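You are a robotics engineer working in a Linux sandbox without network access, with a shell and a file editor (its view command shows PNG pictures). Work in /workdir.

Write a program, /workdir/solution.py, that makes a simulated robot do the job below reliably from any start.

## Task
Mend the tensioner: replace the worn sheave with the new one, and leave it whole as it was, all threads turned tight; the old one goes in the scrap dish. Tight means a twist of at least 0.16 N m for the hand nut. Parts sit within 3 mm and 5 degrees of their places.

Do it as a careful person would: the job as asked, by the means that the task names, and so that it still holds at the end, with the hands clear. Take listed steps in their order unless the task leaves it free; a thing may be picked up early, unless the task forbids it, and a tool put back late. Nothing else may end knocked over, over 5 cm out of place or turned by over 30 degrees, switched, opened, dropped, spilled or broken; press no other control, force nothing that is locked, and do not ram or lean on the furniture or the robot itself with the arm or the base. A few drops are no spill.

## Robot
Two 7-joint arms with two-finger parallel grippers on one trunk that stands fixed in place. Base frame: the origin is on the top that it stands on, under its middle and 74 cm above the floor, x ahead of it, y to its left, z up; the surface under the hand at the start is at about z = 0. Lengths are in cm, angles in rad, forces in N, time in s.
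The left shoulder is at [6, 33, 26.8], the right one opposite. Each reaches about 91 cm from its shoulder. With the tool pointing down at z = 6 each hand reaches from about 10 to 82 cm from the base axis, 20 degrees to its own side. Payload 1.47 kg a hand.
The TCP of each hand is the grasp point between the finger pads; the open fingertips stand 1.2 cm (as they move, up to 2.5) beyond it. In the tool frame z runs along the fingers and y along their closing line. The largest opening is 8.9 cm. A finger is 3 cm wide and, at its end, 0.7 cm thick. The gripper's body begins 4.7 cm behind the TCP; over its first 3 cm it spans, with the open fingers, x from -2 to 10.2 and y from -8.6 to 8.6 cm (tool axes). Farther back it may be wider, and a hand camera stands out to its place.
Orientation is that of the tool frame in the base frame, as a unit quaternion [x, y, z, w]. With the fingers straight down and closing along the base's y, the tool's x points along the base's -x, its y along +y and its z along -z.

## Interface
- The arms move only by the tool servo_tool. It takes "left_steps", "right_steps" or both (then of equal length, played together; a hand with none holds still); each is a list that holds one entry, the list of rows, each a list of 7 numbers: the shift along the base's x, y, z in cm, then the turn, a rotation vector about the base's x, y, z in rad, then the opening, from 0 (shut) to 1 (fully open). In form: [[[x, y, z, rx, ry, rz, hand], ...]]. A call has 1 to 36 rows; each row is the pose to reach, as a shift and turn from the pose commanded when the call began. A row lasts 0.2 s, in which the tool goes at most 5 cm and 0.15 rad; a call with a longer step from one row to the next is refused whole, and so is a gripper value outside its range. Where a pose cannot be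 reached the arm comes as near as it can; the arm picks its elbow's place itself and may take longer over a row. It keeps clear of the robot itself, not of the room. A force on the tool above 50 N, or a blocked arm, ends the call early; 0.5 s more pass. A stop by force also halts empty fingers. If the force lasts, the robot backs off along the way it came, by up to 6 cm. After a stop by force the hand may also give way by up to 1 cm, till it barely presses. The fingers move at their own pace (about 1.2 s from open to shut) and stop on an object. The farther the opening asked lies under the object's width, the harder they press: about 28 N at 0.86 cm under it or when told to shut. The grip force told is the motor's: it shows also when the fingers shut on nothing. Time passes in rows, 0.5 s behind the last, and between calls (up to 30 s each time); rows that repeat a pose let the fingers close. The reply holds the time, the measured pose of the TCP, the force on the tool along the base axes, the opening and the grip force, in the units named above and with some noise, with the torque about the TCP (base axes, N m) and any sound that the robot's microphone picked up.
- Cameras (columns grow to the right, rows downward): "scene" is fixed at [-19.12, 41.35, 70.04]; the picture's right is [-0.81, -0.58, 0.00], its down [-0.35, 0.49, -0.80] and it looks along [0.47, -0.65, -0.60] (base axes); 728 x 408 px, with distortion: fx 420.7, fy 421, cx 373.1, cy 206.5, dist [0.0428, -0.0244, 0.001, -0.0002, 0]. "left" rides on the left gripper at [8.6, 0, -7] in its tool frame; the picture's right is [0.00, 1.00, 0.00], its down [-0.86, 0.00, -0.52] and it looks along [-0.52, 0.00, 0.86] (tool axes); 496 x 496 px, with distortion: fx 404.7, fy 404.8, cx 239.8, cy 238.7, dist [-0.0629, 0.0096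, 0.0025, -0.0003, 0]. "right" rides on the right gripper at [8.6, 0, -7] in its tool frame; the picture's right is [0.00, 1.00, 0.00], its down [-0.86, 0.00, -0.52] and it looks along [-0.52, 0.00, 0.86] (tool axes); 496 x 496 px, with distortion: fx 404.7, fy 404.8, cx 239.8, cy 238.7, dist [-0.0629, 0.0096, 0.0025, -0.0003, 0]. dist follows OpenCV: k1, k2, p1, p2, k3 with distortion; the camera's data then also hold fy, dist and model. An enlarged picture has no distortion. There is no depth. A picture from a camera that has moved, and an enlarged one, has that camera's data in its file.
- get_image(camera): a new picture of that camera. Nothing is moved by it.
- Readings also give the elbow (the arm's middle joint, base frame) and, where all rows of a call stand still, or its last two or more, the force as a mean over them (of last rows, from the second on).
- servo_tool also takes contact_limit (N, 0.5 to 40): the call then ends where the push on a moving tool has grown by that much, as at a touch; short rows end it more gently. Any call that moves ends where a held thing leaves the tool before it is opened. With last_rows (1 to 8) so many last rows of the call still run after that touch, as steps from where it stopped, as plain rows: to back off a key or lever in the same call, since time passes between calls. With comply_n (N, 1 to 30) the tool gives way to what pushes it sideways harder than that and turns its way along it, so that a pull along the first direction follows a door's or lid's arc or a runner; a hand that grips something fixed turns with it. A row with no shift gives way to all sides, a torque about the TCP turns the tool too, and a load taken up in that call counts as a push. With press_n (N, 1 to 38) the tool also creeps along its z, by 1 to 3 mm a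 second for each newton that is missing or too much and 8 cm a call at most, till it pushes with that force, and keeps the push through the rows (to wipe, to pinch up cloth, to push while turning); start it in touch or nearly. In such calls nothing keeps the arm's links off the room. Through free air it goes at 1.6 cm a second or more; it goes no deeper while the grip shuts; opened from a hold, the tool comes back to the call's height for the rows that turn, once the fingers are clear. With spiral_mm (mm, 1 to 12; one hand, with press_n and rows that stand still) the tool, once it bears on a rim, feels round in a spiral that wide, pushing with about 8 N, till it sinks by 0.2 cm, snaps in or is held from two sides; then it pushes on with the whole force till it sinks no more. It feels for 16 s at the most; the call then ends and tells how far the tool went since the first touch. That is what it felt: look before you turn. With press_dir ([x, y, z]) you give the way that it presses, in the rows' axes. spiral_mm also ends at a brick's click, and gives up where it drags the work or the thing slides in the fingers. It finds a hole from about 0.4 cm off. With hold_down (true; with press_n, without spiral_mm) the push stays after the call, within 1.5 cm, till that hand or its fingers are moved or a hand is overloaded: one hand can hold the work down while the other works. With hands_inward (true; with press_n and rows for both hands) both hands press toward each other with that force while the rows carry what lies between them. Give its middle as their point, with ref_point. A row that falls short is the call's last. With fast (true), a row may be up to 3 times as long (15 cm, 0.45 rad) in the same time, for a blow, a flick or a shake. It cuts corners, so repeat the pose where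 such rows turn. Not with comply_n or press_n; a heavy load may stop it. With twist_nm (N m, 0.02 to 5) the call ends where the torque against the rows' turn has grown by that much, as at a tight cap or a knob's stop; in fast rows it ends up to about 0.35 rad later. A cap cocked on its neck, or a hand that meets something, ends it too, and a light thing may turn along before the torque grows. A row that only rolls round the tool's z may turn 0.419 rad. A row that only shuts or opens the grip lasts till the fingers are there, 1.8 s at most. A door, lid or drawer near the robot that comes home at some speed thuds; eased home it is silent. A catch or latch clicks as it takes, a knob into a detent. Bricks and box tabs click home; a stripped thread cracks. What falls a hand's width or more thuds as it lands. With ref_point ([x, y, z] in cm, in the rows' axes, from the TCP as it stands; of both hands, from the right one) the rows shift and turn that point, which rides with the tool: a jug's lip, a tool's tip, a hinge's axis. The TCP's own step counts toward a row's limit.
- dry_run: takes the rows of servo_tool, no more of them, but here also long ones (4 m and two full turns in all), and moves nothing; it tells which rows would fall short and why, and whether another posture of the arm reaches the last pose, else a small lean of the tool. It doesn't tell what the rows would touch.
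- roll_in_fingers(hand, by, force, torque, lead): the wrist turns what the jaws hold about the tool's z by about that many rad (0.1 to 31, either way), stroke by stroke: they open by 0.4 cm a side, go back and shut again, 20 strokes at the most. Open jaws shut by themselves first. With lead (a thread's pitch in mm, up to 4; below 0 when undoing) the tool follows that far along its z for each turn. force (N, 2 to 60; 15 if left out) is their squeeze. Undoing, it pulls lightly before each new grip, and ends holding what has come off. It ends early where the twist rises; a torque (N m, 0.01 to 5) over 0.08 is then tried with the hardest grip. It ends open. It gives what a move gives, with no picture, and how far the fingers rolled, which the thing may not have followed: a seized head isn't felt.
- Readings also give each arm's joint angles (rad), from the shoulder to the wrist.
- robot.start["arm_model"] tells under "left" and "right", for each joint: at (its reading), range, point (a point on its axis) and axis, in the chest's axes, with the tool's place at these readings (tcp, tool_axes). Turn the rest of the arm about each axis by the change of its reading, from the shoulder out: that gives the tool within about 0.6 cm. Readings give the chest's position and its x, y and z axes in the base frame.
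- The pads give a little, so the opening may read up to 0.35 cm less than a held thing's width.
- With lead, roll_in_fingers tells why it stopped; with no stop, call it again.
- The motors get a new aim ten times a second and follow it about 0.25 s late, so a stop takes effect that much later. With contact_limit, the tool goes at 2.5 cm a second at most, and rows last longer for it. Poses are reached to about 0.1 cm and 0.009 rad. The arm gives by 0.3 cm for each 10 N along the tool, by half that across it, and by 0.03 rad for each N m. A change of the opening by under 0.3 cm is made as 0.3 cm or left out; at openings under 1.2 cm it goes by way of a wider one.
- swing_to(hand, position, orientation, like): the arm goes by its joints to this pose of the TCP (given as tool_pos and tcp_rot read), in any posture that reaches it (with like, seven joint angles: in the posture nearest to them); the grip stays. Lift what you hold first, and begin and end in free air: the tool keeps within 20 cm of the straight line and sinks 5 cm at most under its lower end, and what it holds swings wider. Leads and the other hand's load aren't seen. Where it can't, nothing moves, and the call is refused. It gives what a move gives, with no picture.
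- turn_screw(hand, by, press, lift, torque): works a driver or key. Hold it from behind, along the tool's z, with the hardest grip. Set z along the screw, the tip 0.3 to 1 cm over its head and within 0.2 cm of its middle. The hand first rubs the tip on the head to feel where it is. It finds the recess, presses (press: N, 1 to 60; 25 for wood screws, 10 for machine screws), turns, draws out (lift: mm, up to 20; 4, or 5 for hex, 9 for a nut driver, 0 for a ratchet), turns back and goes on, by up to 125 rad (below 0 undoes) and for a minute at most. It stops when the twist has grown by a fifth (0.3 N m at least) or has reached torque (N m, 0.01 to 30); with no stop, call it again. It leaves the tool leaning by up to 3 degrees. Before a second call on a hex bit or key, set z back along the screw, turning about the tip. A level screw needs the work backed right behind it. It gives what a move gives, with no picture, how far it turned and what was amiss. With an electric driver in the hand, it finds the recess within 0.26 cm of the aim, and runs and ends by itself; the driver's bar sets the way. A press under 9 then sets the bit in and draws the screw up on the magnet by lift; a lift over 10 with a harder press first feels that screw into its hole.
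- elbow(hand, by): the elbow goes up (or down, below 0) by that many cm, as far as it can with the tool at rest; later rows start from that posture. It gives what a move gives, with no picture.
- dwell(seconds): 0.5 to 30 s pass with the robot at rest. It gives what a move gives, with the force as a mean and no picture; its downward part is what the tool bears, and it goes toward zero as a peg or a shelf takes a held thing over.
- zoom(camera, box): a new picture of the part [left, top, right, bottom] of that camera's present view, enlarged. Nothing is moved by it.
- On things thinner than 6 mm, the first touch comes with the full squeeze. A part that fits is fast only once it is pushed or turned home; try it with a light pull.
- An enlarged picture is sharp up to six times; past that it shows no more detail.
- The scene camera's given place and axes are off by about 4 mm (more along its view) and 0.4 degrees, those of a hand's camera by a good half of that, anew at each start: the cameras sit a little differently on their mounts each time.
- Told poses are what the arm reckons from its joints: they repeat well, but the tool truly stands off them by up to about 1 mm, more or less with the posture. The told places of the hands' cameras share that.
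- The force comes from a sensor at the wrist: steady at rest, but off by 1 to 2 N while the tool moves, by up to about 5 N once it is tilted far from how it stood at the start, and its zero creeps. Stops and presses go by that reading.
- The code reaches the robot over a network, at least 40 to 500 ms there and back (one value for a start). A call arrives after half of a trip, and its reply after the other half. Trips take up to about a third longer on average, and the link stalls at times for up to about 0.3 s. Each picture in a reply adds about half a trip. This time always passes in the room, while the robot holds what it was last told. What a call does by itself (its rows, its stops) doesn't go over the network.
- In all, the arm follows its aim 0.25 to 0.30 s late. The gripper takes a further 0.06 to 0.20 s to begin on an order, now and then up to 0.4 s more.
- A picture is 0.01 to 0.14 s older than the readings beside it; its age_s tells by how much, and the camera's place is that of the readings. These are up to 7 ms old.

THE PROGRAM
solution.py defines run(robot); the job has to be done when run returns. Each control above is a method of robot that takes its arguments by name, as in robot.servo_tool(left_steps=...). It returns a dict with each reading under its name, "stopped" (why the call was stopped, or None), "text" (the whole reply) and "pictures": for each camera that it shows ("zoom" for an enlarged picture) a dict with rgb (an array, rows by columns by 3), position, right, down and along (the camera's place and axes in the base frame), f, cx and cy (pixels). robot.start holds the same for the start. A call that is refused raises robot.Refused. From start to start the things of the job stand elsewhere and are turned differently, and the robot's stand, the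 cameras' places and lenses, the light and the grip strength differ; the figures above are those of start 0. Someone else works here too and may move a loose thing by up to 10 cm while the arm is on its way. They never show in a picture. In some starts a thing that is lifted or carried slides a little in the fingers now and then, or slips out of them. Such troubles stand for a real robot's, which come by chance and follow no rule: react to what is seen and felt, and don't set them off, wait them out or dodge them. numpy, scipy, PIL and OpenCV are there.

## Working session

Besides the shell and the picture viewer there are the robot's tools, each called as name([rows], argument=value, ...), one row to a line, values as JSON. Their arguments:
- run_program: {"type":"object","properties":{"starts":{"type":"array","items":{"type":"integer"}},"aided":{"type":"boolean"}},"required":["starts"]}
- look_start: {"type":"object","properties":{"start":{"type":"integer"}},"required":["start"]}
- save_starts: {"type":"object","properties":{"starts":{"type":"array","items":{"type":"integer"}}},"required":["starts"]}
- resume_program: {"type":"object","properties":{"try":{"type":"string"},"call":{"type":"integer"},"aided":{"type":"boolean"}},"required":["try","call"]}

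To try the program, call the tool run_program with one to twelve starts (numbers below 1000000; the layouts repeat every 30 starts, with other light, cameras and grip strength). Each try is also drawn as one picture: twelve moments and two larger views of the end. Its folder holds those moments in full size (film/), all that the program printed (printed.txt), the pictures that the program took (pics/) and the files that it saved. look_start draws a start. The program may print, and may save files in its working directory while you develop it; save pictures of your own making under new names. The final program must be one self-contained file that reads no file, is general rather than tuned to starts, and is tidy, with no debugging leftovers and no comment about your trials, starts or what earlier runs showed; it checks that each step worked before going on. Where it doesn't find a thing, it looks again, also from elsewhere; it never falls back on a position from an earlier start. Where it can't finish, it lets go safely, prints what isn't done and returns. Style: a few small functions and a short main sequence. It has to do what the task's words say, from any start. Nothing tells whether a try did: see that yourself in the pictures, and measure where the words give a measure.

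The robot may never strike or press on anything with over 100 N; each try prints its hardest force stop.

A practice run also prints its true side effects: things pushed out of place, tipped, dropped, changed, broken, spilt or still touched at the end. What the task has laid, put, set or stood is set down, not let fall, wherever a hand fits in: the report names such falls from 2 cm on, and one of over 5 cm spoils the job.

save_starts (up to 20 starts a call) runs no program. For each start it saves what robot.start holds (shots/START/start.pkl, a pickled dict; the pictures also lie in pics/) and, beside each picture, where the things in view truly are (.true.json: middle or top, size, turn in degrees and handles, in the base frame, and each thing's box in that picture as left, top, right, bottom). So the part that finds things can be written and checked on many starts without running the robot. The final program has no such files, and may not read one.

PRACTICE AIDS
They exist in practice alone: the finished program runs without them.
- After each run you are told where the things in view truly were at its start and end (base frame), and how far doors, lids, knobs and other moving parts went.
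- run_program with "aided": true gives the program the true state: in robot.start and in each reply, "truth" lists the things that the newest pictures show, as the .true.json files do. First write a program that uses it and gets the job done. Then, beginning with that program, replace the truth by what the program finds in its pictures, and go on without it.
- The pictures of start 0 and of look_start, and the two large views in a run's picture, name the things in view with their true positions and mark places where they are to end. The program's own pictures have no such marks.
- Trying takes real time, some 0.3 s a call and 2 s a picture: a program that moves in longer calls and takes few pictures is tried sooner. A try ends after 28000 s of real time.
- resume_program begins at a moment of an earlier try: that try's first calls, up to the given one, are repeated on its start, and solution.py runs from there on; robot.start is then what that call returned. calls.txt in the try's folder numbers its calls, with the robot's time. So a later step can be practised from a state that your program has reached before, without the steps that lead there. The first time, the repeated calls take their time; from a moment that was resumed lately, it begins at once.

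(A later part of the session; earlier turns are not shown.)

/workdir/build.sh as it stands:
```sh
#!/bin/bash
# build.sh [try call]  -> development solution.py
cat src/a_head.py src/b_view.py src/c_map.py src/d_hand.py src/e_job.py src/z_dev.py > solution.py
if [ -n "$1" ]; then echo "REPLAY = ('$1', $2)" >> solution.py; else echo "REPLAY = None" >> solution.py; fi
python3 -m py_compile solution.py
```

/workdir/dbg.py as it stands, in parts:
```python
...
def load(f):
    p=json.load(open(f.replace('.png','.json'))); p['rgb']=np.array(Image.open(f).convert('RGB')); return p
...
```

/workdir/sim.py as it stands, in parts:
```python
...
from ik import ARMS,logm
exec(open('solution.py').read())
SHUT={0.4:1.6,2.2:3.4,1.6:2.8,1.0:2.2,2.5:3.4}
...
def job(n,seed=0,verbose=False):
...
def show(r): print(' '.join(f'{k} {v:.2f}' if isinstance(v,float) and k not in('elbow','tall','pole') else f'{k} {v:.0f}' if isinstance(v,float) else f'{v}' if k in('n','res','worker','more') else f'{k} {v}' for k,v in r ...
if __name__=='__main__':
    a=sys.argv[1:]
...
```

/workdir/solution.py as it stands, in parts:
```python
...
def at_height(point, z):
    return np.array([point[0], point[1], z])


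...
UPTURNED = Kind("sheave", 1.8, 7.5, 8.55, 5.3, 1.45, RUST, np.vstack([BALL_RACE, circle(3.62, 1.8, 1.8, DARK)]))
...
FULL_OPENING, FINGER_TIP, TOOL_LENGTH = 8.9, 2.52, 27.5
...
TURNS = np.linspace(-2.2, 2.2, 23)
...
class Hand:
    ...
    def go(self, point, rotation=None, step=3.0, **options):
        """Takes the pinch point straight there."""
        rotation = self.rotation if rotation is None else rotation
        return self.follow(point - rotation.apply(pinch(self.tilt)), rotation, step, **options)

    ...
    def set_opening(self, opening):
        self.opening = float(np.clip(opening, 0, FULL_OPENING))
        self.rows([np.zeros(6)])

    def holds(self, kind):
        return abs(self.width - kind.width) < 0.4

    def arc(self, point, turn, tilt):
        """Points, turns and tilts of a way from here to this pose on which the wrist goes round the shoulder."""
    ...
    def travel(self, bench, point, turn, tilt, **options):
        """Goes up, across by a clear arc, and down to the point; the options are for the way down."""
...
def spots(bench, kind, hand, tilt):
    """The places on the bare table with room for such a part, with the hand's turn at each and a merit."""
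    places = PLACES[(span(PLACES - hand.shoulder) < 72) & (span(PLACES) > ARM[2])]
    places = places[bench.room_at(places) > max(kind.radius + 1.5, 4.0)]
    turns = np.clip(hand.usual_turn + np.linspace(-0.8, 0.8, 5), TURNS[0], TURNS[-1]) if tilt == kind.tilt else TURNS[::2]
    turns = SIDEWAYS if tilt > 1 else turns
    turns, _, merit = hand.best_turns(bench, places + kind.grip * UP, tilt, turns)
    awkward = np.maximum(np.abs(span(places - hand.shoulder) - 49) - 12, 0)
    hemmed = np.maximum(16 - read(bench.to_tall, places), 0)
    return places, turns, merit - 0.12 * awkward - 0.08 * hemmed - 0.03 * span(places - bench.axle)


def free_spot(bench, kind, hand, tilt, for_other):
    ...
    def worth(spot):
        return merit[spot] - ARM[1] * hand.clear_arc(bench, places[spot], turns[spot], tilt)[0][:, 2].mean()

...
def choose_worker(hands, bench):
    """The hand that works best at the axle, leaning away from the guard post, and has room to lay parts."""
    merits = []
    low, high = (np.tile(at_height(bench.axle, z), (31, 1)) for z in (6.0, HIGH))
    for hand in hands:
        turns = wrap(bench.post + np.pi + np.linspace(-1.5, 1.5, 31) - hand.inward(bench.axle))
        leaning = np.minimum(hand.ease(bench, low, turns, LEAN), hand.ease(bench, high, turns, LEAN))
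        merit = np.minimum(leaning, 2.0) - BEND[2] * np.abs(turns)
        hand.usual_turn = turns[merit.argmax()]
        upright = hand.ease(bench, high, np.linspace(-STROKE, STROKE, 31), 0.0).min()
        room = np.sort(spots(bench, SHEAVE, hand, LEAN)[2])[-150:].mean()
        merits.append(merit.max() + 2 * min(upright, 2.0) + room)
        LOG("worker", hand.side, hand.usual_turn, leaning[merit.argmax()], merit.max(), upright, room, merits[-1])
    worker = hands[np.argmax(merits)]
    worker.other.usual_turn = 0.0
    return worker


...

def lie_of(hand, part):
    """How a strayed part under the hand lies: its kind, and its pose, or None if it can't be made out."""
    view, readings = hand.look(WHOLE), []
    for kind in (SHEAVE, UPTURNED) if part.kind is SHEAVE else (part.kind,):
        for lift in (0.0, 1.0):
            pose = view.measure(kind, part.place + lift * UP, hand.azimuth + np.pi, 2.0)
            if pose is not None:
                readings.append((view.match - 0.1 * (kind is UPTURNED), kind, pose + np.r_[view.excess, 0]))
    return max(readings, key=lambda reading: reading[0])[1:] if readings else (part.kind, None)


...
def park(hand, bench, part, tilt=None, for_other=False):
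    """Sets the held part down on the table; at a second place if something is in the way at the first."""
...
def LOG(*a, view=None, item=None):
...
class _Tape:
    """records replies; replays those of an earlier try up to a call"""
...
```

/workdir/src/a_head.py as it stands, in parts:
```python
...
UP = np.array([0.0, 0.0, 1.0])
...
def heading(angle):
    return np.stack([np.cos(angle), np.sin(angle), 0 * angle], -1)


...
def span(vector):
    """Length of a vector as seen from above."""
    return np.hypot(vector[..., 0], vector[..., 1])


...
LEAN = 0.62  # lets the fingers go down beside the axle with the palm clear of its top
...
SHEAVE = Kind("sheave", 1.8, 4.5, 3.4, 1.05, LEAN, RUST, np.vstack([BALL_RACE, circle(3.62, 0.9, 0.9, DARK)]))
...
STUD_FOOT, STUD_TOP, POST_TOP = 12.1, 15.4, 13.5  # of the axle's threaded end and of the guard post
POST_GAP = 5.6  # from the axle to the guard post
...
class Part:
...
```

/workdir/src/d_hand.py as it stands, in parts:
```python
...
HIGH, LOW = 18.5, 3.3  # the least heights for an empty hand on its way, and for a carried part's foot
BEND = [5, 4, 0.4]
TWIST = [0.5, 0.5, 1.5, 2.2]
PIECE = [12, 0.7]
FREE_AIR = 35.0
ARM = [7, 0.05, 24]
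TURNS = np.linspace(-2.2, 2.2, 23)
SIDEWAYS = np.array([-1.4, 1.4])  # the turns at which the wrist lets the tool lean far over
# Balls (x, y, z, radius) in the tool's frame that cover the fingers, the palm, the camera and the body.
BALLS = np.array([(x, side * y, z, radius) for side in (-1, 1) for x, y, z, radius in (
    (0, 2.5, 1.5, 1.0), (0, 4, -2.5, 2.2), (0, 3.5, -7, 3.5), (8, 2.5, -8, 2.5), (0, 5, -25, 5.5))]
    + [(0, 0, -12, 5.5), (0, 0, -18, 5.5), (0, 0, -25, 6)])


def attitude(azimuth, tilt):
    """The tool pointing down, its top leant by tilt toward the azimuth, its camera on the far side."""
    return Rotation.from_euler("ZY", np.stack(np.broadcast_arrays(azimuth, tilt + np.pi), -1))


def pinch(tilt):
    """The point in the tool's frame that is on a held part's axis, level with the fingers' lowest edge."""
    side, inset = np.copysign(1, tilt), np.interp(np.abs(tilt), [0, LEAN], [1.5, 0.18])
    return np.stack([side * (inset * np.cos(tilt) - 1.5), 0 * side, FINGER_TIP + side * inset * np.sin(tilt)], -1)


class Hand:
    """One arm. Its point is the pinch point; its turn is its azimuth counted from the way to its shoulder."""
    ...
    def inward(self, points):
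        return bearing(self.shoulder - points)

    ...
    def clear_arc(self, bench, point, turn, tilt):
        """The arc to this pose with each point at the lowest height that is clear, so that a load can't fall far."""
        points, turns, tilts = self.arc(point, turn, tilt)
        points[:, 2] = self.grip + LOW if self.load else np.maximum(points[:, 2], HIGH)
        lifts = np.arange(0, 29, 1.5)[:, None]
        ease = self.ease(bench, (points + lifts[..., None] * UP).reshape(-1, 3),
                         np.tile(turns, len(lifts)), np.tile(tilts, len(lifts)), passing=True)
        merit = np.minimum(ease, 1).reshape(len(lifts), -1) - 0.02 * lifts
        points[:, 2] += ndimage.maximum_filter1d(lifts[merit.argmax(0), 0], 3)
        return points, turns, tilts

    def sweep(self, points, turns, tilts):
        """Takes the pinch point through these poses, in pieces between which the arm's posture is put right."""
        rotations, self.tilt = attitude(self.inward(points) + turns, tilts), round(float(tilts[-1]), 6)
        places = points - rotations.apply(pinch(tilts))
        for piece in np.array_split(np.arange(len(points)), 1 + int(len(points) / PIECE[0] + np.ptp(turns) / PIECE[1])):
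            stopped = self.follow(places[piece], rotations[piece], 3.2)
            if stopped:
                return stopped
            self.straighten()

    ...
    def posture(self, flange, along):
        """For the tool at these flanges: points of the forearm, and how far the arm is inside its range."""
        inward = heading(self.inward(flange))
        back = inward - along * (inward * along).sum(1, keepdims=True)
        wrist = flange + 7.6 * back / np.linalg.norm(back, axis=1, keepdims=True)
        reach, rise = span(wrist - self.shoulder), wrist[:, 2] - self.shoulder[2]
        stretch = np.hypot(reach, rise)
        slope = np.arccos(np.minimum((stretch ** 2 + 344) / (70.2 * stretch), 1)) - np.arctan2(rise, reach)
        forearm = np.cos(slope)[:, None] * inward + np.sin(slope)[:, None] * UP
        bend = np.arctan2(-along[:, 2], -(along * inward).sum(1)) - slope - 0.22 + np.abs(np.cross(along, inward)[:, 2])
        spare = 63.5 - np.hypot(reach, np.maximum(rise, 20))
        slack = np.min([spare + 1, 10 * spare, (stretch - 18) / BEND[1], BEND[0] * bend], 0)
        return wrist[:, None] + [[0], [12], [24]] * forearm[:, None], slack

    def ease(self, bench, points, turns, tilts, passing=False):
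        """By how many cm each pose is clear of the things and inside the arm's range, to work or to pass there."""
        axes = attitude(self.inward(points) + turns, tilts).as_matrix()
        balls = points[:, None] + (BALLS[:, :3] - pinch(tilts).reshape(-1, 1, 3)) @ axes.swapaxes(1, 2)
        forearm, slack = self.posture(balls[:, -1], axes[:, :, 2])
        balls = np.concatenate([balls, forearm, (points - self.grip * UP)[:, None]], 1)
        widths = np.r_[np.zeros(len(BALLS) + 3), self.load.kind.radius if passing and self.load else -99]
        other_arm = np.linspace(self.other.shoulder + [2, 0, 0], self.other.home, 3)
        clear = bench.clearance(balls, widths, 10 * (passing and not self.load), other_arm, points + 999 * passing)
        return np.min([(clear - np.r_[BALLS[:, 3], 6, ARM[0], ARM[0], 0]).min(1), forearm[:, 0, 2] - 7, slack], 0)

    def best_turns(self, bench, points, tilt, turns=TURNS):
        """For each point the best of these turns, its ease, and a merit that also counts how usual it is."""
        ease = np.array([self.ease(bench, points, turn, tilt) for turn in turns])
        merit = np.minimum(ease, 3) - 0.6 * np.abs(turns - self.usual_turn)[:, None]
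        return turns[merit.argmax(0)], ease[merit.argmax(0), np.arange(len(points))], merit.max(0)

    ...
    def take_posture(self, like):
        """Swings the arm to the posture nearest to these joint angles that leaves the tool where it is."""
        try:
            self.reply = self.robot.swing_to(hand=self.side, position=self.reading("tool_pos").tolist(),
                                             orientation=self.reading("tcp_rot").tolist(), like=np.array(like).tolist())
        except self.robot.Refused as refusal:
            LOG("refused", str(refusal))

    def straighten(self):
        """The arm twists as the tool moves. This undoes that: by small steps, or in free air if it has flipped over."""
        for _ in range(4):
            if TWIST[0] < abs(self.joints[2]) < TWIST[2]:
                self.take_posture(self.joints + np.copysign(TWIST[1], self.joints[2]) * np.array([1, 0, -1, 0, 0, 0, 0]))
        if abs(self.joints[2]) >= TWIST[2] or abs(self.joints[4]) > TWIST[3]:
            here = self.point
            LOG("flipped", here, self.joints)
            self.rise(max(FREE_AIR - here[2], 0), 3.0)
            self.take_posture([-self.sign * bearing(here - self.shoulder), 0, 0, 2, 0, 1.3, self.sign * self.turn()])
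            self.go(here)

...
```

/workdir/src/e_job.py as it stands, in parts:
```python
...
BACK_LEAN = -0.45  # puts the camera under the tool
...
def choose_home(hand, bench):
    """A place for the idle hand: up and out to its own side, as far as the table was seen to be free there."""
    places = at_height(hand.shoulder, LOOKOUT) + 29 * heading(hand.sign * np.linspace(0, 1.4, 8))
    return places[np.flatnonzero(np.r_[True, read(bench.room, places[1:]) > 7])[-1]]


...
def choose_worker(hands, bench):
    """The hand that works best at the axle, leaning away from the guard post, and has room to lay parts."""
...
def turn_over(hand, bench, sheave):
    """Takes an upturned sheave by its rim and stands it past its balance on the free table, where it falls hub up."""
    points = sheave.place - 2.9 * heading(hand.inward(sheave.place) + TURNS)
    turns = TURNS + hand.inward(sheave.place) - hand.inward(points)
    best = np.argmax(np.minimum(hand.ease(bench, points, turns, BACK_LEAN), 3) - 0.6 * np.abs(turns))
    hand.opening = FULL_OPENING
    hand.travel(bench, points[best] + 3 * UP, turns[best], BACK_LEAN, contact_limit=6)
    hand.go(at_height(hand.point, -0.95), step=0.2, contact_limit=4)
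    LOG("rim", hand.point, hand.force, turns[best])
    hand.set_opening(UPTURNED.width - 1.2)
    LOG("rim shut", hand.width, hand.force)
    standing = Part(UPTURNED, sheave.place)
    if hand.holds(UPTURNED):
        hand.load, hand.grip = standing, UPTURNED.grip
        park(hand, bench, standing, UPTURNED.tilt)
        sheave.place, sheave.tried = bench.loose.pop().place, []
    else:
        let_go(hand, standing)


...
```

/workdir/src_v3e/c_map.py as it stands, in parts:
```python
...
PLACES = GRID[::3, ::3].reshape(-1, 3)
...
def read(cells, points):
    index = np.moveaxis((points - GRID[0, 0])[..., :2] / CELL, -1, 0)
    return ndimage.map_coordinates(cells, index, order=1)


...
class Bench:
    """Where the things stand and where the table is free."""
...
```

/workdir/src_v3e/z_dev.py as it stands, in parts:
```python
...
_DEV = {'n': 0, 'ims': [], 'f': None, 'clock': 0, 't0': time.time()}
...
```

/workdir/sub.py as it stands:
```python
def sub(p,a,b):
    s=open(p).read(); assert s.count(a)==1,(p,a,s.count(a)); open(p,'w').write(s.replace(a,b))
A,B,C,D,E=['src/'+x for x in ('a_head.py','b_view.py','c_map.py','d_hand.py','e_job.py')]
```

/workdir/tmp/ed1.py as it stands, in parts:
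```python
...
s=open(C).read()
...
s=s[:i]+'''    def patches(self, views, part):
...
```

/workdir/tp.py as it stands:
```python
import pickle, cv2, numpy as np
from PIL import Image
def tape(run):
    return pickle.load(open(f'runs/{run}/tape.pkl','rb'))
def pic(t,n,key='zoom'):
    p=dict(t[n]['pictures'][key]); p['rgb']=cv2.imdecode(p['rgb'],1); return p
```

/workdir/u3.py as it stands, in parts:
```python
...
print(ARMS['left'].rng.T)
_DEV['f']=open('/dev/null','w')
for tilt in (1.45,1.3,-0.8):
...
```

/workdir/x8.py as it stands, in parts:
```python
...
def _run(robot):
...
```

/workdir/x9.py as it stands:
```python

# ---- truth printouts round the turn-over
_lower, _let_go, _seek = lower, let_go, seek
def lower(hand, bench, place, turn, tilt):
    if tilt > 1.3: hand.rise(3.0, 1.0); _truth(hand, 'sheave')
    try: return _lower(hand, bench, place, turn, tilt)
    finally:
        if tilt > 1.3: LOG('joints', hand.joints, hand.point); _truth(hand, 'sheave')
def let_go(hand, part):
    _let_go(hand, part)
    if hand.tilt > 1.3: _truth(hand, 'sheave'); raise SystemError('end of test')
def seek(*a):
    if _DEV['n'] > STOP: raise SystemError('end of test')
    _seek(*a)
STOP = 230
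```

View /workdir/runs/034_start1/film.png

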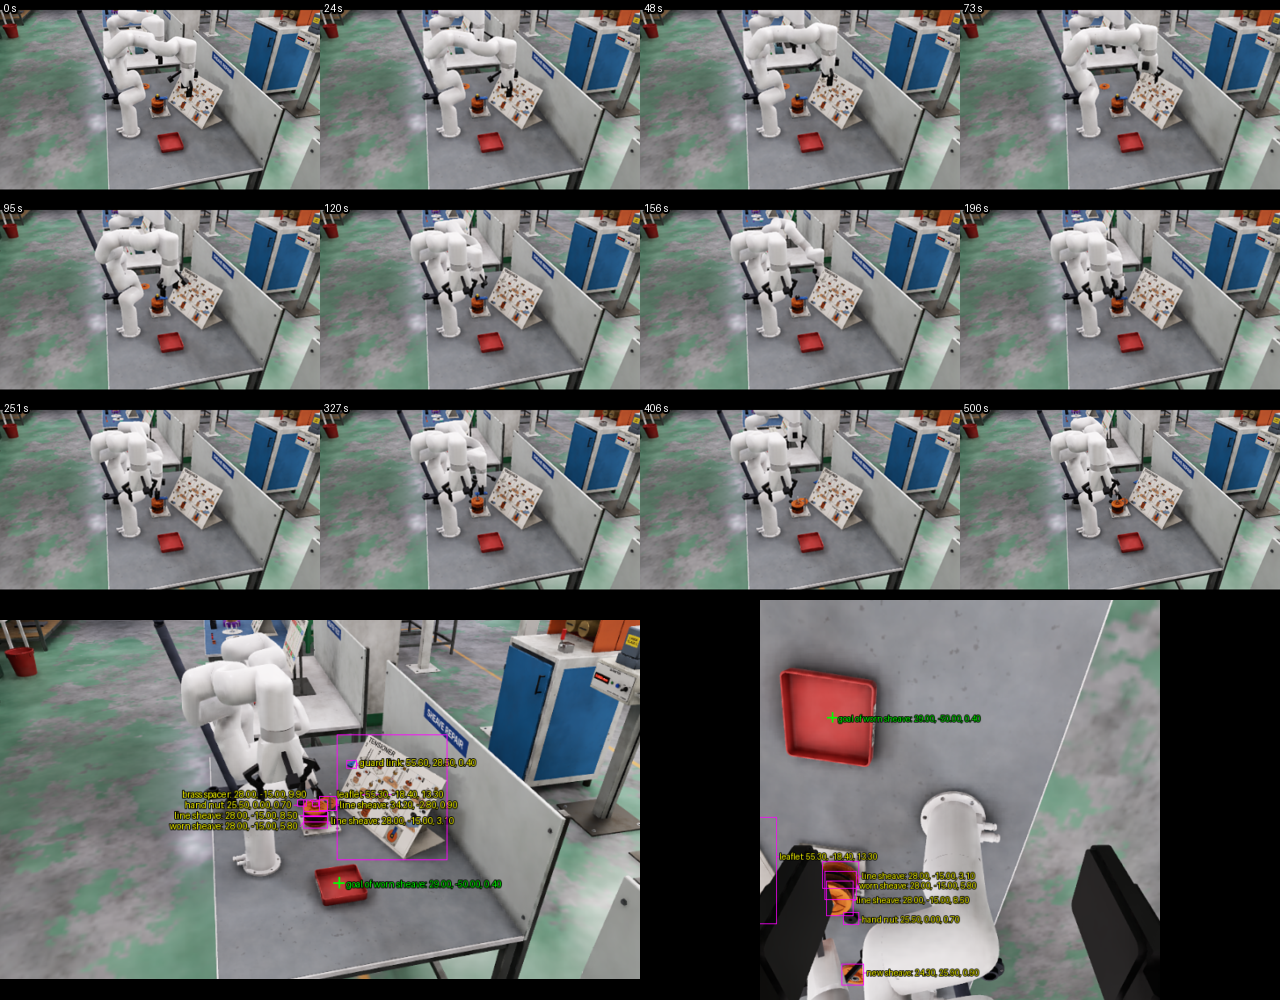

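```bash
cd /workdir && python3 - <<'EOF'
from tp import *
t=tape('034_start1')
for n in range(236,245):
    r=t[n]; a=r['_args']; print(n,r['_name'],{k:v for k,v in a.items() if 'steps' not in k}, np.round(a.get('left_steps',[[[0]]])[0][-1],2), len(a.get('left_steps',[[]])[0]), r['stopped']); print('    ',r['left_tool_pos'],r['left_contact_force'],r['left_wrist_torque'],r['left_joint angles'],r['left_gripper_width'])
print(t[241]['text'])
EOF
```

```text
236 servo_tool {} [-0.21  4.14 -0.15  0.18 -0.01 -0.48  1.  ] 5 None
     [19.07, -1.82, 21.04] [-0.1, -0.2, 0.5] [0.03, 0.0, 0.01] [1.292, -0.295, -0.068, 2.389, -0.037, 1.066, -0.656] 8.88
237 servo_tool {} [ 3.69  2.65  0.22  0.14 -0.1  -0.48  1.  ] 4 None
     [22.79, 0.8, 21.29] [-0.2, -0.4, 0.4] [0.05, -0.02, 0.0] [1.292, -0.288, -0.089, 2.374, -0.229, 1.141, -1.068] 8.88
238 servo_tool {} [ 4.19 -0.52  0.07  0.07 -0.1  -0.36  1.  ] 3 None
     [27.01, 0.33, 21.3] [0.1, -0.4, 0.5] [0.05, 0.0, 0.02] [1.283, -0.258, -0.11, 2.375, -0.401, 1.065, -1.367] 8.88
239 servo_tool {} [ 3.93 -3.2   0.12  0.02 -0.13 -0.36  1.  ] 3 None
     [30.82, -2.93, 21.43] [-0.4, -0.2, 0.2] [0.04, -0.03, 0.02] [1.267, -0.206, -0.126, 2.379, -0.59, 0.876, -1.604] 8.88
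240 servo_tool {'contact_limit': 6} [  0.12   0.06 -15.51  -0.     0.     0.     1.  ] 32 None
     [31.0, -2.8, 5.92] [-0.2, -0.3, 0.4] [0.04, 0.01, 0.02] [1.192, 0.145, -0.14, 2.477, -0.929, 0.473, -1.216] 8.88
241 servo_tool {'contact_limit': 4} [ 0.    0.   -3.95 -0.   -0.    0.    1.  ] 20 stopped in row 12 (left hand): the force on the tool changed by as much as was asked; the commanded pose now lies on the row's line, as far along as the tool got
     [31.02, -2.8, 3.99] [-0.1, 0.6, 1.0] [-0.02, 0.04, 0.0] [1.271, 0.206, -0.23, 2.47, -0.976, 0.421, -1.161] 8.88
242 servo_tool {} [0.   0.   0.   0.   0.   0.   0.83] 1 None
     [31.02, -2.81, 4.0] [-0.1, -0.4, 0.4] [0.05, 0.02, 0.02] [1.271, 0.206, -0.23, 2.47, -0.977, 0.419, -1.159] 7.35
243 servo_tool {} [0. 0. 0. 0. 0. 0. 1.] 1 None
     [31.04, -2.77, 4.0] [0.2, 1.8, 0.6] [-0.08, 0.04, 0.0] [1.269, 0.204, -0.232, 2.473, -0.981, 0.415, -1.157] 8.85
244 servo_tool {} [0. 0. 3. 0. 0. 0. 1.] 4 None
     [30.97, -2.79, 6.99] [-0.4, -0.4, 0.3] [0.05, -0.03, 0.02] [1.258, 0.112, -0.202, 2.485, -0.883, 0.489, -1.264] 8.88
clock: 493.6
left_tool_pos: [31.02, -2.8, 3.99]
left_tcp_rot: [-0.019, 0.975, 0.0, 0.223]
left_contact_force: [-0.1, 0.6, 1.0]
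left_wrist_torque: [-0.02, 0.04, 0.0]
left_gripper_width: 8.88
left_grip_force: 0.0
left_joint angles: [1.271, 0.206, -0.23, 2.47, -0.976, 0.421, -1.161]
left_elbow: [10.42, 22.9, 54.4]
right_tool_pos: [10.95, -61.54, 44.94]
right_tcp_rot: [0.766, -0.643, -0.002, 0.001]
right_contact_force: [0.0, -0.1, 0.3]
right_wrist_torque: [0.02, 0.01, 0.02]
right_gripper_width: 8.88
right_grip_force: 0.0
right_joint angles: [-1.011, -0.555, -0.232, 1.883, -0.127, 1.803, 0.161]
right_elbow: [-0.9, -24.22, 54.4]
left joints allow a turn about the tool's z of: [1.92, -5.411]
chest position: [0.02, 0.01, 26.82]
chest axes: [[1.0, 0.0, 0.0], [0.0, 1.0, 0.0], [0.0, 0.0, 1.0]]
stopped in row 12 (left hand): the force on the tool changed by as much as was asked; the commanded pose now lies on the row's line, as far along as the tool got
```

```bash
cd /workdir && cat > u4.py <<'EOF'
# offline: least true clearance of load and hand to the stack while travelling
exec(open('sim.py').read().split("if __name__")[0])
_sweep=Hand.sweep; REC=[]; BB=[None]
_ca=Hand.clear_arc
def ca(s,bench,*a): BB[0]=bench; return _ca(s,bench,*a)
Hand.clear_arc=ca
def sweep(s,points,turns,tilts):
    b=BB[0]
    if b is not None:
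        f=np.linspace(0,len(points)-1,4*len(points)); I=lambda v:np.interp(f,np.arange(len(points)),v)
        P=np.transpose([I(c) for c in points.T]); tu,ti=I(turns),I(tilts)
        axes=attitude(s.inward(P)+tu,ti).as_matrix(); balls=P[:,None]+(BALLS[:,:3]-pinch(ti).reshape(-1,1,3))@axes.swapaxes(1,2)
        def gap(p,w):
            g=[]
            for m,r,top in((b.axle,4.5,b.top),(b.axle,0.6,STUD_TOP),(b.axle+POST_GAP*heading(b.post),.5,POST_TOP),(b.dish,9,3.0)):
                be,ab=span(p-m)-r-w,p[...,2]-top; g.append(np.where(np.minimum(be,ab)>0,np.hypot(be,ab),np.maximum(be,ab)))
            return np.min(g,0)
        hb=(gap(balls,0)-BALLS[:,3]).min(); lo=gap(P-s.grip*UP,s.load.kind.radius).min() if s.load else 9
        tall=(np.maximum(read(b.to_tall,balls),balls[...,2]-27)-BALLS[:,3]).min()
        REC.append((hb,lo,tall,s.load.kind.name if s.load else '-',points[:,2].mean() if s.load else 0,points[:,2].round().astype(int)))
    return _sweep(s,points,turns,tilts)
Hand.sweep=sweep
def one(n,seed):
    REC.clear(); BB[0]=None; r=job(n,seed); return r,list(REC)
from multiprocessing import Pool
with Pool(2) as p:
    out=p.starmap(one,[(n,int(sys.argv[1])) for n in B])
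for r,rec in out:
    for hb,lo,tall,name,_,z in rec:
        if min(hb,lo)<0.3 or tall<0: print(r['n'],name,f'hand {hb:.1f} load {lo:.1f} tall {tall:.1f}',z)
    if r['bad'] or r['res']!='ok': show(r)
rs=[r for r,_ in out]
print('TOTAL',{k:sum(r[k] for r in rs) for k in('retry','short','swings','flips','high','rows','bad')},'fail',sum(r['res']!='ok' for r in rs),'mean carry z',np.mean([x[4] for _,rec in out for x in rec if x[4]]))
EOF
./build.sh; export OMP_NUM_THREADS=1; time N=3 python3 u4.py 1 | cut -c1-200
```

```text
2 sheave hand 2.1 load 1.4 tall -0.1 [18 18 18 18 18 18 18 18 12 12 12 12 12 13 15 15 15 15 15 13 12 12 10  9  6  6  6  6  6  6  6  6  6  6  6  6  6  6  6  6  6  4  4]
2 sheave hand 2.5 load 1.4 tall -0.1 [18 18 18 18 18 18 18 18 12 22 22 22 22 22 19 19 19 19 16 16 15 13 12 10  9  6  6  6  6  6  6  6]
9 ok l turn -0.56 retry 0 short 0 swings 12 elbows 10 flips 1 dev 15.49 j1 1.45 j3 2.29 j5 1.34 j6 0.03 j7 2.78 flip 0.00 elbow 40 tall 5 pole 23 high 0 rows 2301 bad 1 
     SWING right - at [41.  0. 37.] dev 15.5 sink 15.4 [-1.4  0.4  2.3  2.  -0.1  1.  -0.5] -> [ 0.8 -0.3 -0.1  2.   0.3  1.  -0.8]
12 sheave hand 2.1 load 1.4 tall -0.1 [18 18 18 18 18 18 18 18 16 12 12 10  9  9  9 10 10 10 10 10 12 12 12 12 12 12 10 10 10 10 10 10  9  7  6]
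26 ok l turn 0.64 retry 0 short 0 swings 6 elbows 4 flips 0 dev 0.40 j1 1.68 j3 0.65 j5 1.54 j6 0.32 j7 2.82 flip 0.00 elbow 50 tall 6 pole 15 high 169 rows 2704 bad 1 
     r sheave [48.  5.  1.] -0.8 0.62 -> [ 29. -50.   5.] 2.0 0.62 q [ 0.8  0.5 -0.   2.1 -1.3  0.5  2. ] -> [-0.9  0.  -0.   2.5  0.5  1.1 -2.7] tall=6.0
27 sheave hand 2.1 load 1.4 tall -0.0 [18 18 18 18 18 18 18 12 10  9 10 10 12 12 12 12 12 13 21 21 21 15 15 15 15 15 15 12 12 10 10  7  6  6  6  6  6  6  6  6  6  6  4  4  4  4  4  4]
27 sheave hand 2.1 load 1.4 tall -0.1 [ 4  4  4  4  4  4  6  6  6  6  6  6  6  6  6  6  7 10 10 12 12 15 15 15 15 15 15 21 21 21 13 12 12 12 12 12 10 10  9 10 12 18 18 18 18 18 18 18]
28 sheave hand 1.7 load 1.4 tall -0.4 [18 18 18 18 18 18 18 12 12 10  7  7  7  9  9 10 10 10 10 10 10  9  9  9  7  6  6  6  6  6  6  6  6  6  6]
TOTAL {'retry': 0, 'short': 0, 'swings': 361, 'flips': np.int64(1), 'high': 3436, 'rows': 76151, 'bad': 2} fail 0 mean carry z 14.459780473216997
real	0m59.447s
user	1m44.373s
sys	0m3.308s
```

```bash
cd /workdir && cat > u5.py <<'EOF'
# offline: random carries round the axle; clearance of load and hand to the stack
src=open('u4.py').read().split("def one(")[0]; exec(src)
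def one(n):
    REC.clear(); _DEV['f']=open('/dev/null','w'); rng=np.random.default_rng(n)
    b=Bench.__new__(Bench); b.__dict__.update(copy.deepcopy(B[n])); R=Sim(0); BB[0]=b
    hands=[Hand(R,'left'),Hand(R,'right')]; hands[0].other,hands[1].other=hands[::-1]; R.hands={h.side:h for h in hands}
    for h in hands: h.home=choose_home(h,b)
    hand=choose_worker(hands,b); hand.sweep_=None
    ok=PLACES[(read(b.room,PLACES)>6)&(span(PLACES-b.axle)<28)&(span(PLACES)>22)]
    tu,ea,_=hand.best_turns(b,ok+1.05*UP,LEAN); ok,tu=ok[ea>0.5],tu[ea>0.5]
    class H(Hand):
        point=property(lambda s:s.p); turn=lambda s:s.t
    hand.__class__=H; hand.tilt=LEAN; hand.load=Part(SHEAVE,None); hand.grip=1.05
    globals()['_sweep']=lambda *a:None
    for k in range(25):
        i,j=rng.integers(len(ok),size=2); hand.p,hand.t=ok[i]+1.05*UP,tu[i]
        hand.sweep(*hand.clear_arc(b,ok[j]+4.3*UP,tu[j],LEAN))
    return [(n,*r) for r in REC]
from multiprocessing import Pool
with Pool(2) as p: out=sum(p.map(one,list(B)),[])
a=np.array([r[1:4]+(r[5],) for r in out],float)
print(len(a),'hand<0',(a[:,0]<0).sum(),'load<0.3',(a[:,1]<.3).sum(),'load<0',(a[:,1]<0).sum(),'tall<0',(a[:,2]<0).sum(),'min',a.min(0),'mean z',a[:,3].mean())
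EOF
export OMP_NUM_THREADS=1; python3 u5.py
PYTHONPATH=. python3 - <<'EOF'
from sub import *
sub(D,'''        ease = self.ease(bench, (points + lifts[..., None] * UP).reshape(-1, 3),
                         np.tile(turns, len(lifts)), np.tile(tilts, len(lifts)), passing=True)
        merit = np.minimum(ease, 1).reshape(len(lifts), -1) - 0.02 * lifts
''','''        margins = self.margins(bench, (points + lifts[..., None] * UP).reshape(-1, 3),
                               np.tile(turns, len(lifts)), np.tile(tilts, len(lifts)), passing=True)
        merit = np.minimum(margins, 1).sum(0).reshape(len(lifts), -1) - 0.02 * lifts
''')
sub(D,'''    def ease(self, bench, points, turns, tilts, passing=False):
        """By how many cm each pose is clear of the things and inside the arm's range, to work or to pass there."""
        axes = attitude(self.inward(points) + turns, tilts).as_matrix()
        balls = points[:, None] + (BALLS[:, :3] - pinch(tilts).reshape(-1, 1, 3)) @ axes.swapaxes(1, 2)
''','''    def margins(self, bench, points, turns, tilts, passing=False, spread=0.0):
        """For each pose, to work or to pass there, the cm to spare for the tool, the forearm, the load and the reach.

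        The spread is how much farther out than usual each finger stands.
        """
        axes = attitude(self.inward(points) + turns, tilts).as_matrix()
        balls = BALLS[:, :3] + np.sign(BALLS[:, :3]) * [0, spread, 0]
        balls = points[:, None] + (balls - pinch(tilts).reshape(-1, 1, 3)) @ axes.swapaxes(1, 2)
''')
sub(D,'''        return np.min([(clear - np.r_[BALLS[:, 3], 6, ARM[0], ARM[0], 0]).min(1), forearm[:, 0, 2] - 7, slack], 0)
''','''        tool, arm, load = np.split(clear.T, [len(BALLS), -1])
        return np.array([(tool - BALLS[:, 3:]).min(0), (arm - FOREARM[:, 1:]).min(0), load[0],
                         np.minimum(forearm[:, 0, 2] - 7, slack)])

    def ease(self, bench, points, turns, tilts, spread=0.0):
        """By how many cm each working pose is clear of the things and inside the arm's range."""
        return self.margins(bench, points, turns, tilts, spread=spread).min(0)
''')
sub(D,"wrist[:, None] + [[0], [12], [24]] * forearm[:, None]","wrist[:, None] + FOREARM[:, :1] * forearm[:, None]")
sub(D,"np.zeros(len(BALLS) + 3)","np.zeros(len(BALLS) + len(FOREARM))")
sub(D,"(0, 0, -25, 6)])\n","(0, 0, -25, 6)])\nFOREARM = np.array([(0, 6), (12, 7), (24, 7)])  # the same for the forearm: distance from the wrist, radius\n")
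sub(E,"hand.ease(bench, points, turns, BACK_LEAN)","hand.ease(bench, points, turns, BACK_LEAN, spread=2.2)")
EOF
./build.sh; python3 u5.py;  N=3 python3 u4.py 1 | cut -c1-200
```

```text
725 hand<0 0 load<0.3 0 load<0 0 tall<0 10 min [ 0.81  0.87 -0.38  4.35] mean z 10.46130538340163
725 hand<0 0 load<0.3 0 load<0 0 tall<0 10 min [ 0.81  0.88 -0.38  4.35] mean z 10.544933660222055
2 sheave hand 2.1 load 1.4 tall -0.1 [18 18 18 18 18 18 18 18 12 12 12 12 12 13 15 15 15 15 15 13 12 12 10  9  6  6  6  6  6  6  6  6  6  6  6  6  6  6  6  6  6  4  4]
2 sheave hand 2.5 load 1.4 tall -0.1 [18 18 18 18 18 18 18 18 12 22 22 22 22 22 19 19 19 19 16 16 15 13 12 10  9  6  6  6  6  6  6  6]
9 ok l turn -0.56 retry 0 short 0 swings 12 elbows 10 flips 1 dev 15.49 j1 1.45 j3 2.29 j5 1.34 j6 0.03 j7 2.78 flip 0.00 elbow 40 tall 5 pole 23 high 0 rows 2301 bad 1 
     SWING right - at [41.  0. 37.] dev 15.5 sink 15.4 [-1.4  0.4  2.3  2.  -0.1  1.  -0.5] -> [ 0.8 -0.3 -0.1  2.   0.3  1.  -0.8]
12 sheave hand 2.1 load 1.4 tall -0.1 [18 18 18 18 18 18 18 18 16 12 12 10  9  9  9 10 10 10 10 10 12 12 12 12 12 12 10 10 10 10 10 10  9  7  6]
26 ok l turn 0.64 retry 0 short 0 swings 6 elbows 4 flips 0 dev 0.40 j1 1.68 j3 0.65 j5 1.54 j6 0.32 j7 2.82 flip 0.00 elbow 50 tall 6 pole 15 high 169 rows 2704 bad 1 
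     r sheave [48.  5.  1.] -0.8 0.62 -> [ 29. -50.   5.] 2.0 0.62 q [ 0.8  0.5 -0.   2.1 -1.3  0.5  2. ] -> [-0.9  0.  -0.   2.5  0.5  1.1 -2.7] tall=6.0
27 sheave hand 2.1 load 1.4 tall -0.0 [18 18 18 18 18 18 18 12 10  9 10 10 12 12 12 12 12 13 21 21 21 15 15 15 15 15 15 12 12 10 10  7  6  6  6  6  6  6  6  6  6  6  4  4  4  4  4  4]
27 sheave hand 2.1 load 1.4 tall -0.1 [ 4  4  4  4  4  4  6  6  6  6  6  6  6  6  6  6  7 10 10 12 12 15 15 15 15 15 15 21 21 21 13 12 12 12 12 12 10 10  9 10 12 18 18 18 18 18 18 18]
28 sheave hand 1.7 load 1.4 tall -0.4 [18 18 18 18 18 18 18 12 12 10  7  7  7  9  9 10 10 10 10 10 10  9  9  9  7  6  6  6  6  6  6  6  6  6  6]
TOTAL {'retry': 0, 'short': 0, 'swings': 357, 'flips': np.int64(1), 'high': 3437, 'rows': 76148, 'bad': 2} fail 0 mean carry z 14.469869083300425
```

```bash
cd /workdir && grep -E "calibrate|^\[31[5-9]|^\[32[0-3]" runs/033_start5/log.txt | cut -c1-330; python3 - <<'EOF'
exec(open('solution.py').read())
from tp import *
t=tape('033_start5')
for n in range(316,321):
    r,q=t[n],t[n-1]
    if r['_name']!='servo_tool': print(n,r['_name']); continue
    rows=np.array(r['_args']['left_steps'][0]); R0=Rotation.from_quat(q['left_tcp_rot'])
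    P=np.array(q['left_tool_pos'])+rows[:,:3]+(Rotation.from_rotvec(rows[:,3:6])*R0).apply(pinch(0.62))
    print(n,r['stopped'],r['left_gripper_width'],r['left_contact_force'],r.get('heard'))
    print(np.c_[P,span(P-[55,2,0])])
EOF
```

```text
[87 119s 282r] calibrate [55.12  2.06 -0.01  0.17] [-0.01 -0.    0.    0.01  0.01 -0.  ]
[315 534s 1273r] shut 3.36 [-0.09  0.   -0.03] [0.2 0.  0.3]
[315 534s 1273r] spot sheave [39.  3.  0.] -0.94 2.28 2.28
[315 534s 1273r] travel left [39.    3.    4.32] -0.94 0.62 [ 4  4  4  4  9 13 16 19 19 19 18 18 18 18 18  7  7  4  4] [ 0.72  0.55 -0.38  2.05 -0.99  0.35  1.85]
[320]   >> stopped in row 7 (left hand): the held thing left the tool; the commanded pose is now the measured one
[320 544s 1313r] RETRY the sheave slipped out of the fingers [46.01  1.84  7.34]
[323 548s 1323r] travel left [39.   1.5 42.5] 0.0 0.0 [18 18 19 23 27 31 35 39 42] [ 0.27  0.06  0.32  2.38  1.07  0.44 -1.67]
316 None 3.36 [0.0, -0.1, -0.6] None
[[61.66 16.34  2.67 15.81]
 [61.66 16.34  4.32 15.81]
 [62.17 15.23  4.32 15.05]
 [62.45 14.02  4.32 14.14]
 [62.5  12.74  4.32 13.1 ]]
317 None 3.36 [0.1, 0.2, -0.3] None
[[62.4  12.08  6.55 12.5 ]
 [62.31 11.42  8.82 11.92]
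 [62.1  10.75 11.07 11.27]
 [61.88 10.09 13.32 10.62]
 [61.54  9.43 14.82  9.9 ]
 [61.2   8.77 16.32  9.18]
 [60.75  8.14 17.82  8.41]
 [60.29  7.5  19.32  7.63]]
318 None 3.36 [0.2, -0.1, -0.9] None
[[59.15  6.3  19.32  5.98]
 [57.79  5.2  19.32  4.25]
 [56.23  4.22 17.82  2.54]
 [54.49  3.39 17.82  1.48]]
319 swing_to
320 stopped in row 7 (left hand): the held thing left the tool; the commanded pose is now the measured one 1.99 [0.0, 0.2, -0.2] None
[[52.58  2.72 17.82  2.53]
 [50.52  2.24 17.82  4.48]
 [48.35  1.96 17.82  6.65]
 [47.78  1.94 15.2   7.22]
 [47.22  1.92 12.57  7.78]
 [46.65  1.9   9.95  8.35]
 [46.08  1.88  7.32  8.92]]
```

```bash
cd /workdir && cat > u6.py <<'EOF'
exec(open('solution.py').read()); exec(open('x8.py').read())
_DEV['f']=open('/dev/null','w')
old=pickle.load(open('runs/033_start5/tape.pkl','rb'))
_ca=Hand.clear_arc
def ca(s,bench,point,turn,tilt):
    out=_ca(s,bench,point,turn,tilt)
    if _DEV['n']==315:
        P,tu,ti=s.arc(point,turn,tilt); print(out[0][:,2].round(), s.other.home, bench.top)
        for i in (12,13,14,15,16):
            z=np.arange(4.3,33,3); print(P[i],tu[i].round(2),span(P[i]-bench.axle).round(1)); print(s.margins(bench,np.array([at_height(P[i],h) for h in z]),tu[i]+0*z,ti[i]+0*z,True))
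        raise SystemExit
    return out
Hand.clear_arc=ca
class R: Refused=KeyError
_run(_Tape(R,old))
EOF
OMP_NUM_THREADS=1 python3 u6.py
```

```text
Trying again: the fingers missed the sheave.
Trying again: the sheave slipped out of the fingers.
[ 4.  4.  4.  4.  9. 13. 16. 19. 19. 19. 18. 18. 18. 18. 18.  7.  7.  4.  4.] [ 35.  -33.   42.5] 4.9
[52.58  2.72  0.34] -0.37 2.6
[[-0.22 -0.22 -0.22 -0.22  1.71  4.66  7.64 10.63 12.61 13.36]
 [13.72 14.18 14.73 15.35 16.03 16.78 17.56 18.38 19.24 20.12]
 [-2.87 -2.87 -2.87 -2.87 -0.12  2.88  5.88  8.88 10.42 10.67]
 [ 0.6   1.02  1.45  1.89  2.34  2.79  3.24  3.68  4.12  4.55]]
[50.52  2.24  0.28] -0.47 4.6
[[ 0.1   0.4   0.4   0.4   1.96  4.78  7.72 10.69 12.74 13.49]
 [13.48 13.93 14.39 14.97 15.79 16.73 17.53 18.37 19.23 20.12]
 [-1.62 -0.9  -0.9  -0.9  -0.12  2.88  5.88  8.88 10.32 10.56]
 [ 1.08  1.5   1.95  2.4   2.86  3.31  3.77  4.21  4.65  5.09]]
[48.35  1.96  0.23] -0.56 6.8
[[ 0.1   1.68  1.68  2.3   3.21  5.5   8.21 11.06 13.37 14.09]
 [13.14 13.42 13.81 14.46 15.33 16.4  17.53 18.37 19.25 20.15]
 [-1.62  1.28  1.28  1.28  1.28  3.15  6.01  8.97 10.41 10.66]
 [ 1.58  2.02  2.47  2.93  3.4   3.86  4.32  4.77  5.22  5.66]]
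[46.08  1.88  0.17] -0.65 9.0
[[ 1.29  3.04  3.04  3.77  5.09  6.86  9.21 11.84 14.06 14.74]
 [12.62 12.8  13.26 13.97 14.9  16.03 17.31 18.4  19.28 20.18]
 [ 0.04  1.38  3.54  3.54  3.54  4.56  6.86  9.56 10.99 11.23]
 [ 2.09  2.55  3.02  3.49  3.97  4.37  4.68  5.04  5.44  5.88]]
[43.75  2.03  0.11] -0.75 11.4
[[ 2.8   4.82  4.82  5.38  6.94  8.63 10.64 13.   14.61 15.27]
 [11.96 12.2  12.72 13.5  14.5  15.68 17.02 18.44 19.33 20.24]
 [ 1.08  2.74  4.98  5.87  5.87  6.54  8.31 10.64 11.6  11.82]
 [ 2.63  3.1   3.58  3.73  3.94  4.21  4.53  4.91  5.32  5.77]]
```

```bash
cd /workdir && cp src_v3e/d_hand.py src/d_hand.py && PYTHONPATH=. python3 - <<'EOF'
from sub import *
sub(D,"TURNS = np.linspace(-2.2, 2.2, 23)\n","TURNS = np.linspace(-2.2, 2.2, 23)\nSIDEWAYS = np.array([-1.4, 1.4])  # the turns at which the wrist lets the tool lean far over\n")
sub(D,'''    def ease(self, bench, points, turns, tilts, passing=False):
        """By how many cm each pose is clear of the things and inside the arm's range, to work or to pass there."""
        axes = attitude(self.inward(points) + turns, tilts).as_matrix()
        balls = points[:, None] + (BALLS[:, :3] - pinch(tilts).reshape(-1, 1, 3)) @ axes.swapaxes(1, 2)
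''','''    def ease(self, bench, points, turns, tilts, passing=False, spread=0.0):
        """By how many cm each pose is clear of the things and inside the arm's range, to work or to pass there.

        The spread is how much farther out than usual each finger stands.
        """
        axes = attitude(self.inward(points) + turns, tilts).as_matrix()
        balls = BALLS[:, :3] + np.sign(BALLS[:, :3]) * [0, spread, 0]
        balls = points[:, None] + (balls - pinch(tilts).reshape(-1, 1, 3)) @ axes.swapaxes(1, 2)
''')
sub(D,"np.r_[BALLS[:, 3], 6, ARM[0], ARM[0], 0]","np.r_[BALLS[:, 3], FOREARM[:, 1], 0]")
sub(D,"wrist[:, None] + [[0], [12], [24]] * forearm[:, None]","wrist[:, None] + FOREARM[:, :1] * forearm[:, None]")
sub(D,"np.zeros(len(BALLS) + 3)","np.zeros(len(BALLS) + len(FOREARM))")
sub(D,"(0, 0, -25, 6)])\n","(0, 0, -25, 6)])\nFOREARM = np.array([(0, 6), (12, 7), (24, 7)])  # the same for the forearm: distance from the wrist, radius\n")
# named constants in place of the lists
sub(D,'''BEND = [5, 4, 0.4]
TWIST = [0.5, 0.5, 1.5, 2.2]
PIECE = [12, 0.7]
FREE_AIR = 35.0
ARM = [7, 0.05, 24]
''','''FREE_AIR = 35.0  # a height that is above all things
''')
sub(D,"1 + int(len(points) / PIECE[0] + np.ptp(turns) / PIECE[1])","1 + int(len(points) / 12 + np.ptp(turns) / 0.7)")
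sub(D,"(stretch - 18) / BEND[1], BEND[0] * bend]","(stretch - 18) / 4, 5 * bend]")
sub(D,'''            if TWIST[0] < abs(self.joints[2]) < TWIST[2]:
                self.take_posture(self.joints + np.copysign(TWIST[1], self.joints[2]) * np.array([1, 0, -1, 0, 0, 0, 0]))
        if abs(self.joints[2]) >= TWIST[2] or abs(self.joints[4]) > TWIST[3]:''','''            if 0.5 < abs(self.joints[2]) < 1.5:
                self.take_posture(self.joints + np.sign(self.joints[2]) * np.array([0.5, 0, -0.5, 0, 0, 0, 0]))
        if abs(self.joints[2]) >= 1.5 or abs(self.joints[4]) > 2.2:''')
sub(E,"(span(PLACES) > ARM[2])","(span(PLACES) > 24)")
sub(E,"ARM[1] * hand.clear_arc","0.05 * hand.clear_arc")
sub(E,"BEND[2] * np.abs(turns)","0.4 * np.abs(turns)")
EOF
./build.sh; cat > u7.py <<'EOF'
exec(open('solution.py').read()); exec(open('x7.py').read())
_DEV['f']=open('/dev/null','w')
old=pickle.load(open('runs/034_start1/tape.pkl','rb'))
def turn_over(hand,bench,sheave):
  for h in (hand,hand.other):
    T=np.linspace(-3,3,31)
    points = sheave.place - 2.9 * heading(h.inward(sheave.place) + T)
    turns = T + h.inward(sheave.place) - h.inward(points)
    print(h.side); print(np.array([T,h.ease(bench, points, turns, BACK_LEAN, spread=2.2)]).round(1))
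  raise SystemExit
class R: Refused=KeyError
_run(_Tape(R,old))
EOF
OMP_NUM_THREADS=1 python3 u7.py
```

```text
Trying again: the sheave slipped out of the fingers.
left
[[-3.  -2.8 -2.6 -2.4 -2.2 -2.  -1.8 -1.6 -1.4 -1.2 -1.  -0.8 -0.6 -0.4 -0.2  0.   0.2  0.4  0.6  0.8  1.   1.2  1.4  1.6  1.8  2.   2.2  2.4  2.6  2.8  3. ]
 [-0.9 -0.4 -1.3 -1.6 -1.7 -2.6 -2.7 -4.8 -5.7 -3.2 -4.1 -6.  -4.3 -5.5 -5.5 -6.  -6.  -6.  -6.  -6.  -6.  -6.  -5.5 -5.5 -4.3 -3.3 -2.2 -1.6 -0.3  0.  -0.9]]
right
[[-3.  -2.8 -2.6 -2.4 -2.2 -2.  -1.8 -1.6 -1.4 -1.2 -1.  -0.8 -0.6 -0.4 -0.2  0.   0.2  0.4  0.6  0.8  1.   1.2  1.4  1.6  1.8  2.   2.2  2.4  2.6  2.8  3. ]
 [-4.2 -3.1 -5.7 -4.9 -5.5 -5.5 -5.5 -6.  -6.  -6.  -6.  -6.  -6.  -5.5 -5.5 -5.4 -3.5 -2.4 -1.8 -0.8  0.6  1.5  1.4  0.4 -0.6 -1.5 -1.6 -2.  -2.7 -2.7 -5.3]]
```

```bash
cd /workdir && PYTHONPATH=. python3 - <<'EOF'
from sub import *
s=open(E).read()
i,j=s.index('def turn_over'),s.index('def lie_of(hand')
s=s[:i]+'''def rim_grip(hand, bench, sheave):
    """The point, turn and tilt at which to take a sheave by its rim, off its middle; leaning back if there is room."""
    tilts = np.repeat([BACK_LEAN, 0.0, -BACK_LEAN], len(TURNS))
    azimuths = hand.inward(sheave.place) + np.tile(TURNS, 3)
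    points = sheave.place + np.copysign(2.9, tilts)[:, None] * heading(azimuths)
    turns = azimuths - hand.inward(points)
    ease = hand.ease(bench, points, turns, tilts, spread=2.2)
    best = np.argmax(np.minimum(ease, 3) - 0.6 * np.abs(turns) + 4 * ((tilts < 0) & (ease > 0.7)))
    LOG("rim grip", points[best], turns[best], tilts[best], ease[best])
    return points[best], turns[best], tilts[best]


def turn_over(hand, bench, sheave):
    """Stands an upturned sheave on its rim, past its balance, so that it falls hub up; or first moves it to more room."""
    point, turn, tilt = rim_grip(hand, bench, sheave)
    hand.opening, held = FULL_OPENING, Part(UPTURNED, sheave.place)
    hand.travel(bench, point + 3 * UP, turn, tilt, contact_limit=6)
    hand.go(point - 0.95 * UP, step=0.2, contact_limit=4)  # wide open, the fingers are shorter
    LOG("rim", hand.point, hand.force)
    hand.set_opening(UPTURNED.width - 1.2)
    LOG("rim shut", hand.width, hand.force)
    if not hand.holds(UPTURNED):
        return let_go(hand, held)
    hand.load, hand.grip = held, UPTURNED.grip if tilt < 0 else hand.point[2]
    park(hand, bench, held, UPTURNED.tilt if tilt < 0 else tilt)
    sheave.place, sheave.tried = bench.loose.pop().place, []


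'''+s[j:]
open(E,'w').write(s)
EOF
sed -i "s/^STOP = .*/STOP = 300/" x9.py
./build.sh runs/031_start1 226 && cat x7.py x9.py >> solution.py && python3 -m py_compile solution.py
```

```text
(no output)
```

resume_program(try="runs/031_start1", call=226, aided=true)

```text
start 1: the program ran to its end; ended at 648 s after 91 calls; force stops 0; side effects: none; picture: runs/035_start1/film.png
truly, at the start (base frame, cm): line sheave middle [28.0, -15.0, 3.1], turned -90.0 degrees; new sheave middle [24.3, 25.9, 0.9], turned 75.0 degrees; line sheave middle [28.0, -15.0, 8.5], turned -90.0 degrees; line sheave middle [28.0, -15.0, 11.2], turned -90.0 degrees; guard link middle [30.8, -15.0, 12.4], turned -90.0 degrees; hand nut middle [28.0, -15.0, 13.7], turned -90.0 degrees; thread cap middle [28.0, -15.0, 15.3], turned -90.0 degrees; worn sheave middle [28.0, -15.0, 5.8], turned -90.0 degrees; scrap dish inside top [29.0, -50.0, 0.4], turned -90.0 degrees; scrap dish middle [29.0, -50.0, 1.5], turned -90.0 degrees; leaflet middle [55.2, -18.4, 13.3], turned -70.0 degrees
truly, at the end (base frame, cm): line sheave middle [28.0, -15.0, 3.1], turned -90.0 degrees; new sheave middle [24.3, 25.9, 0.9], turned 75.0 degrees; line sheave middle [28.0, -15.0, 8.5], turned -90.0 degrees; brass spacer middle [28.0, -15.0, 9.9], turned -90.0 degrees; line sheave middle [34.1, 31.5, 0.9], turned 124.0 degrees; guard link middle [55.6, 28.5, 0.4], turned -58.0 degrees; hand nut middle [25.5, 0.0, 0.7], turned 95.0 degrees; thread cap middle [54.1, 21.0, 0.8], turned -38.0 degrees; worn sheave middle [28.0, -15.0, 5.8], turned -90.0 degrees; scrap dish inside top [29.0, -50.0, 0.4], turned -90.0 degrees
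Trying again: the sheave slipped out of the fingers.
Trying again: the sheave lay hub down.
CRASH py", line 921, in leave
    let_go(hand, part)
    ~~~~~~^^^^^^^^^^^^
  File "solution.py", line 1326, in let_go
    if hand.tilt > 1.3: _truth(hand, 'sheave'); raise SystemError('end of test')
                                                ^^^^^^^^^^^^^^^^^^^^^^^^^^^^^^^^
SystemError: end of test
```

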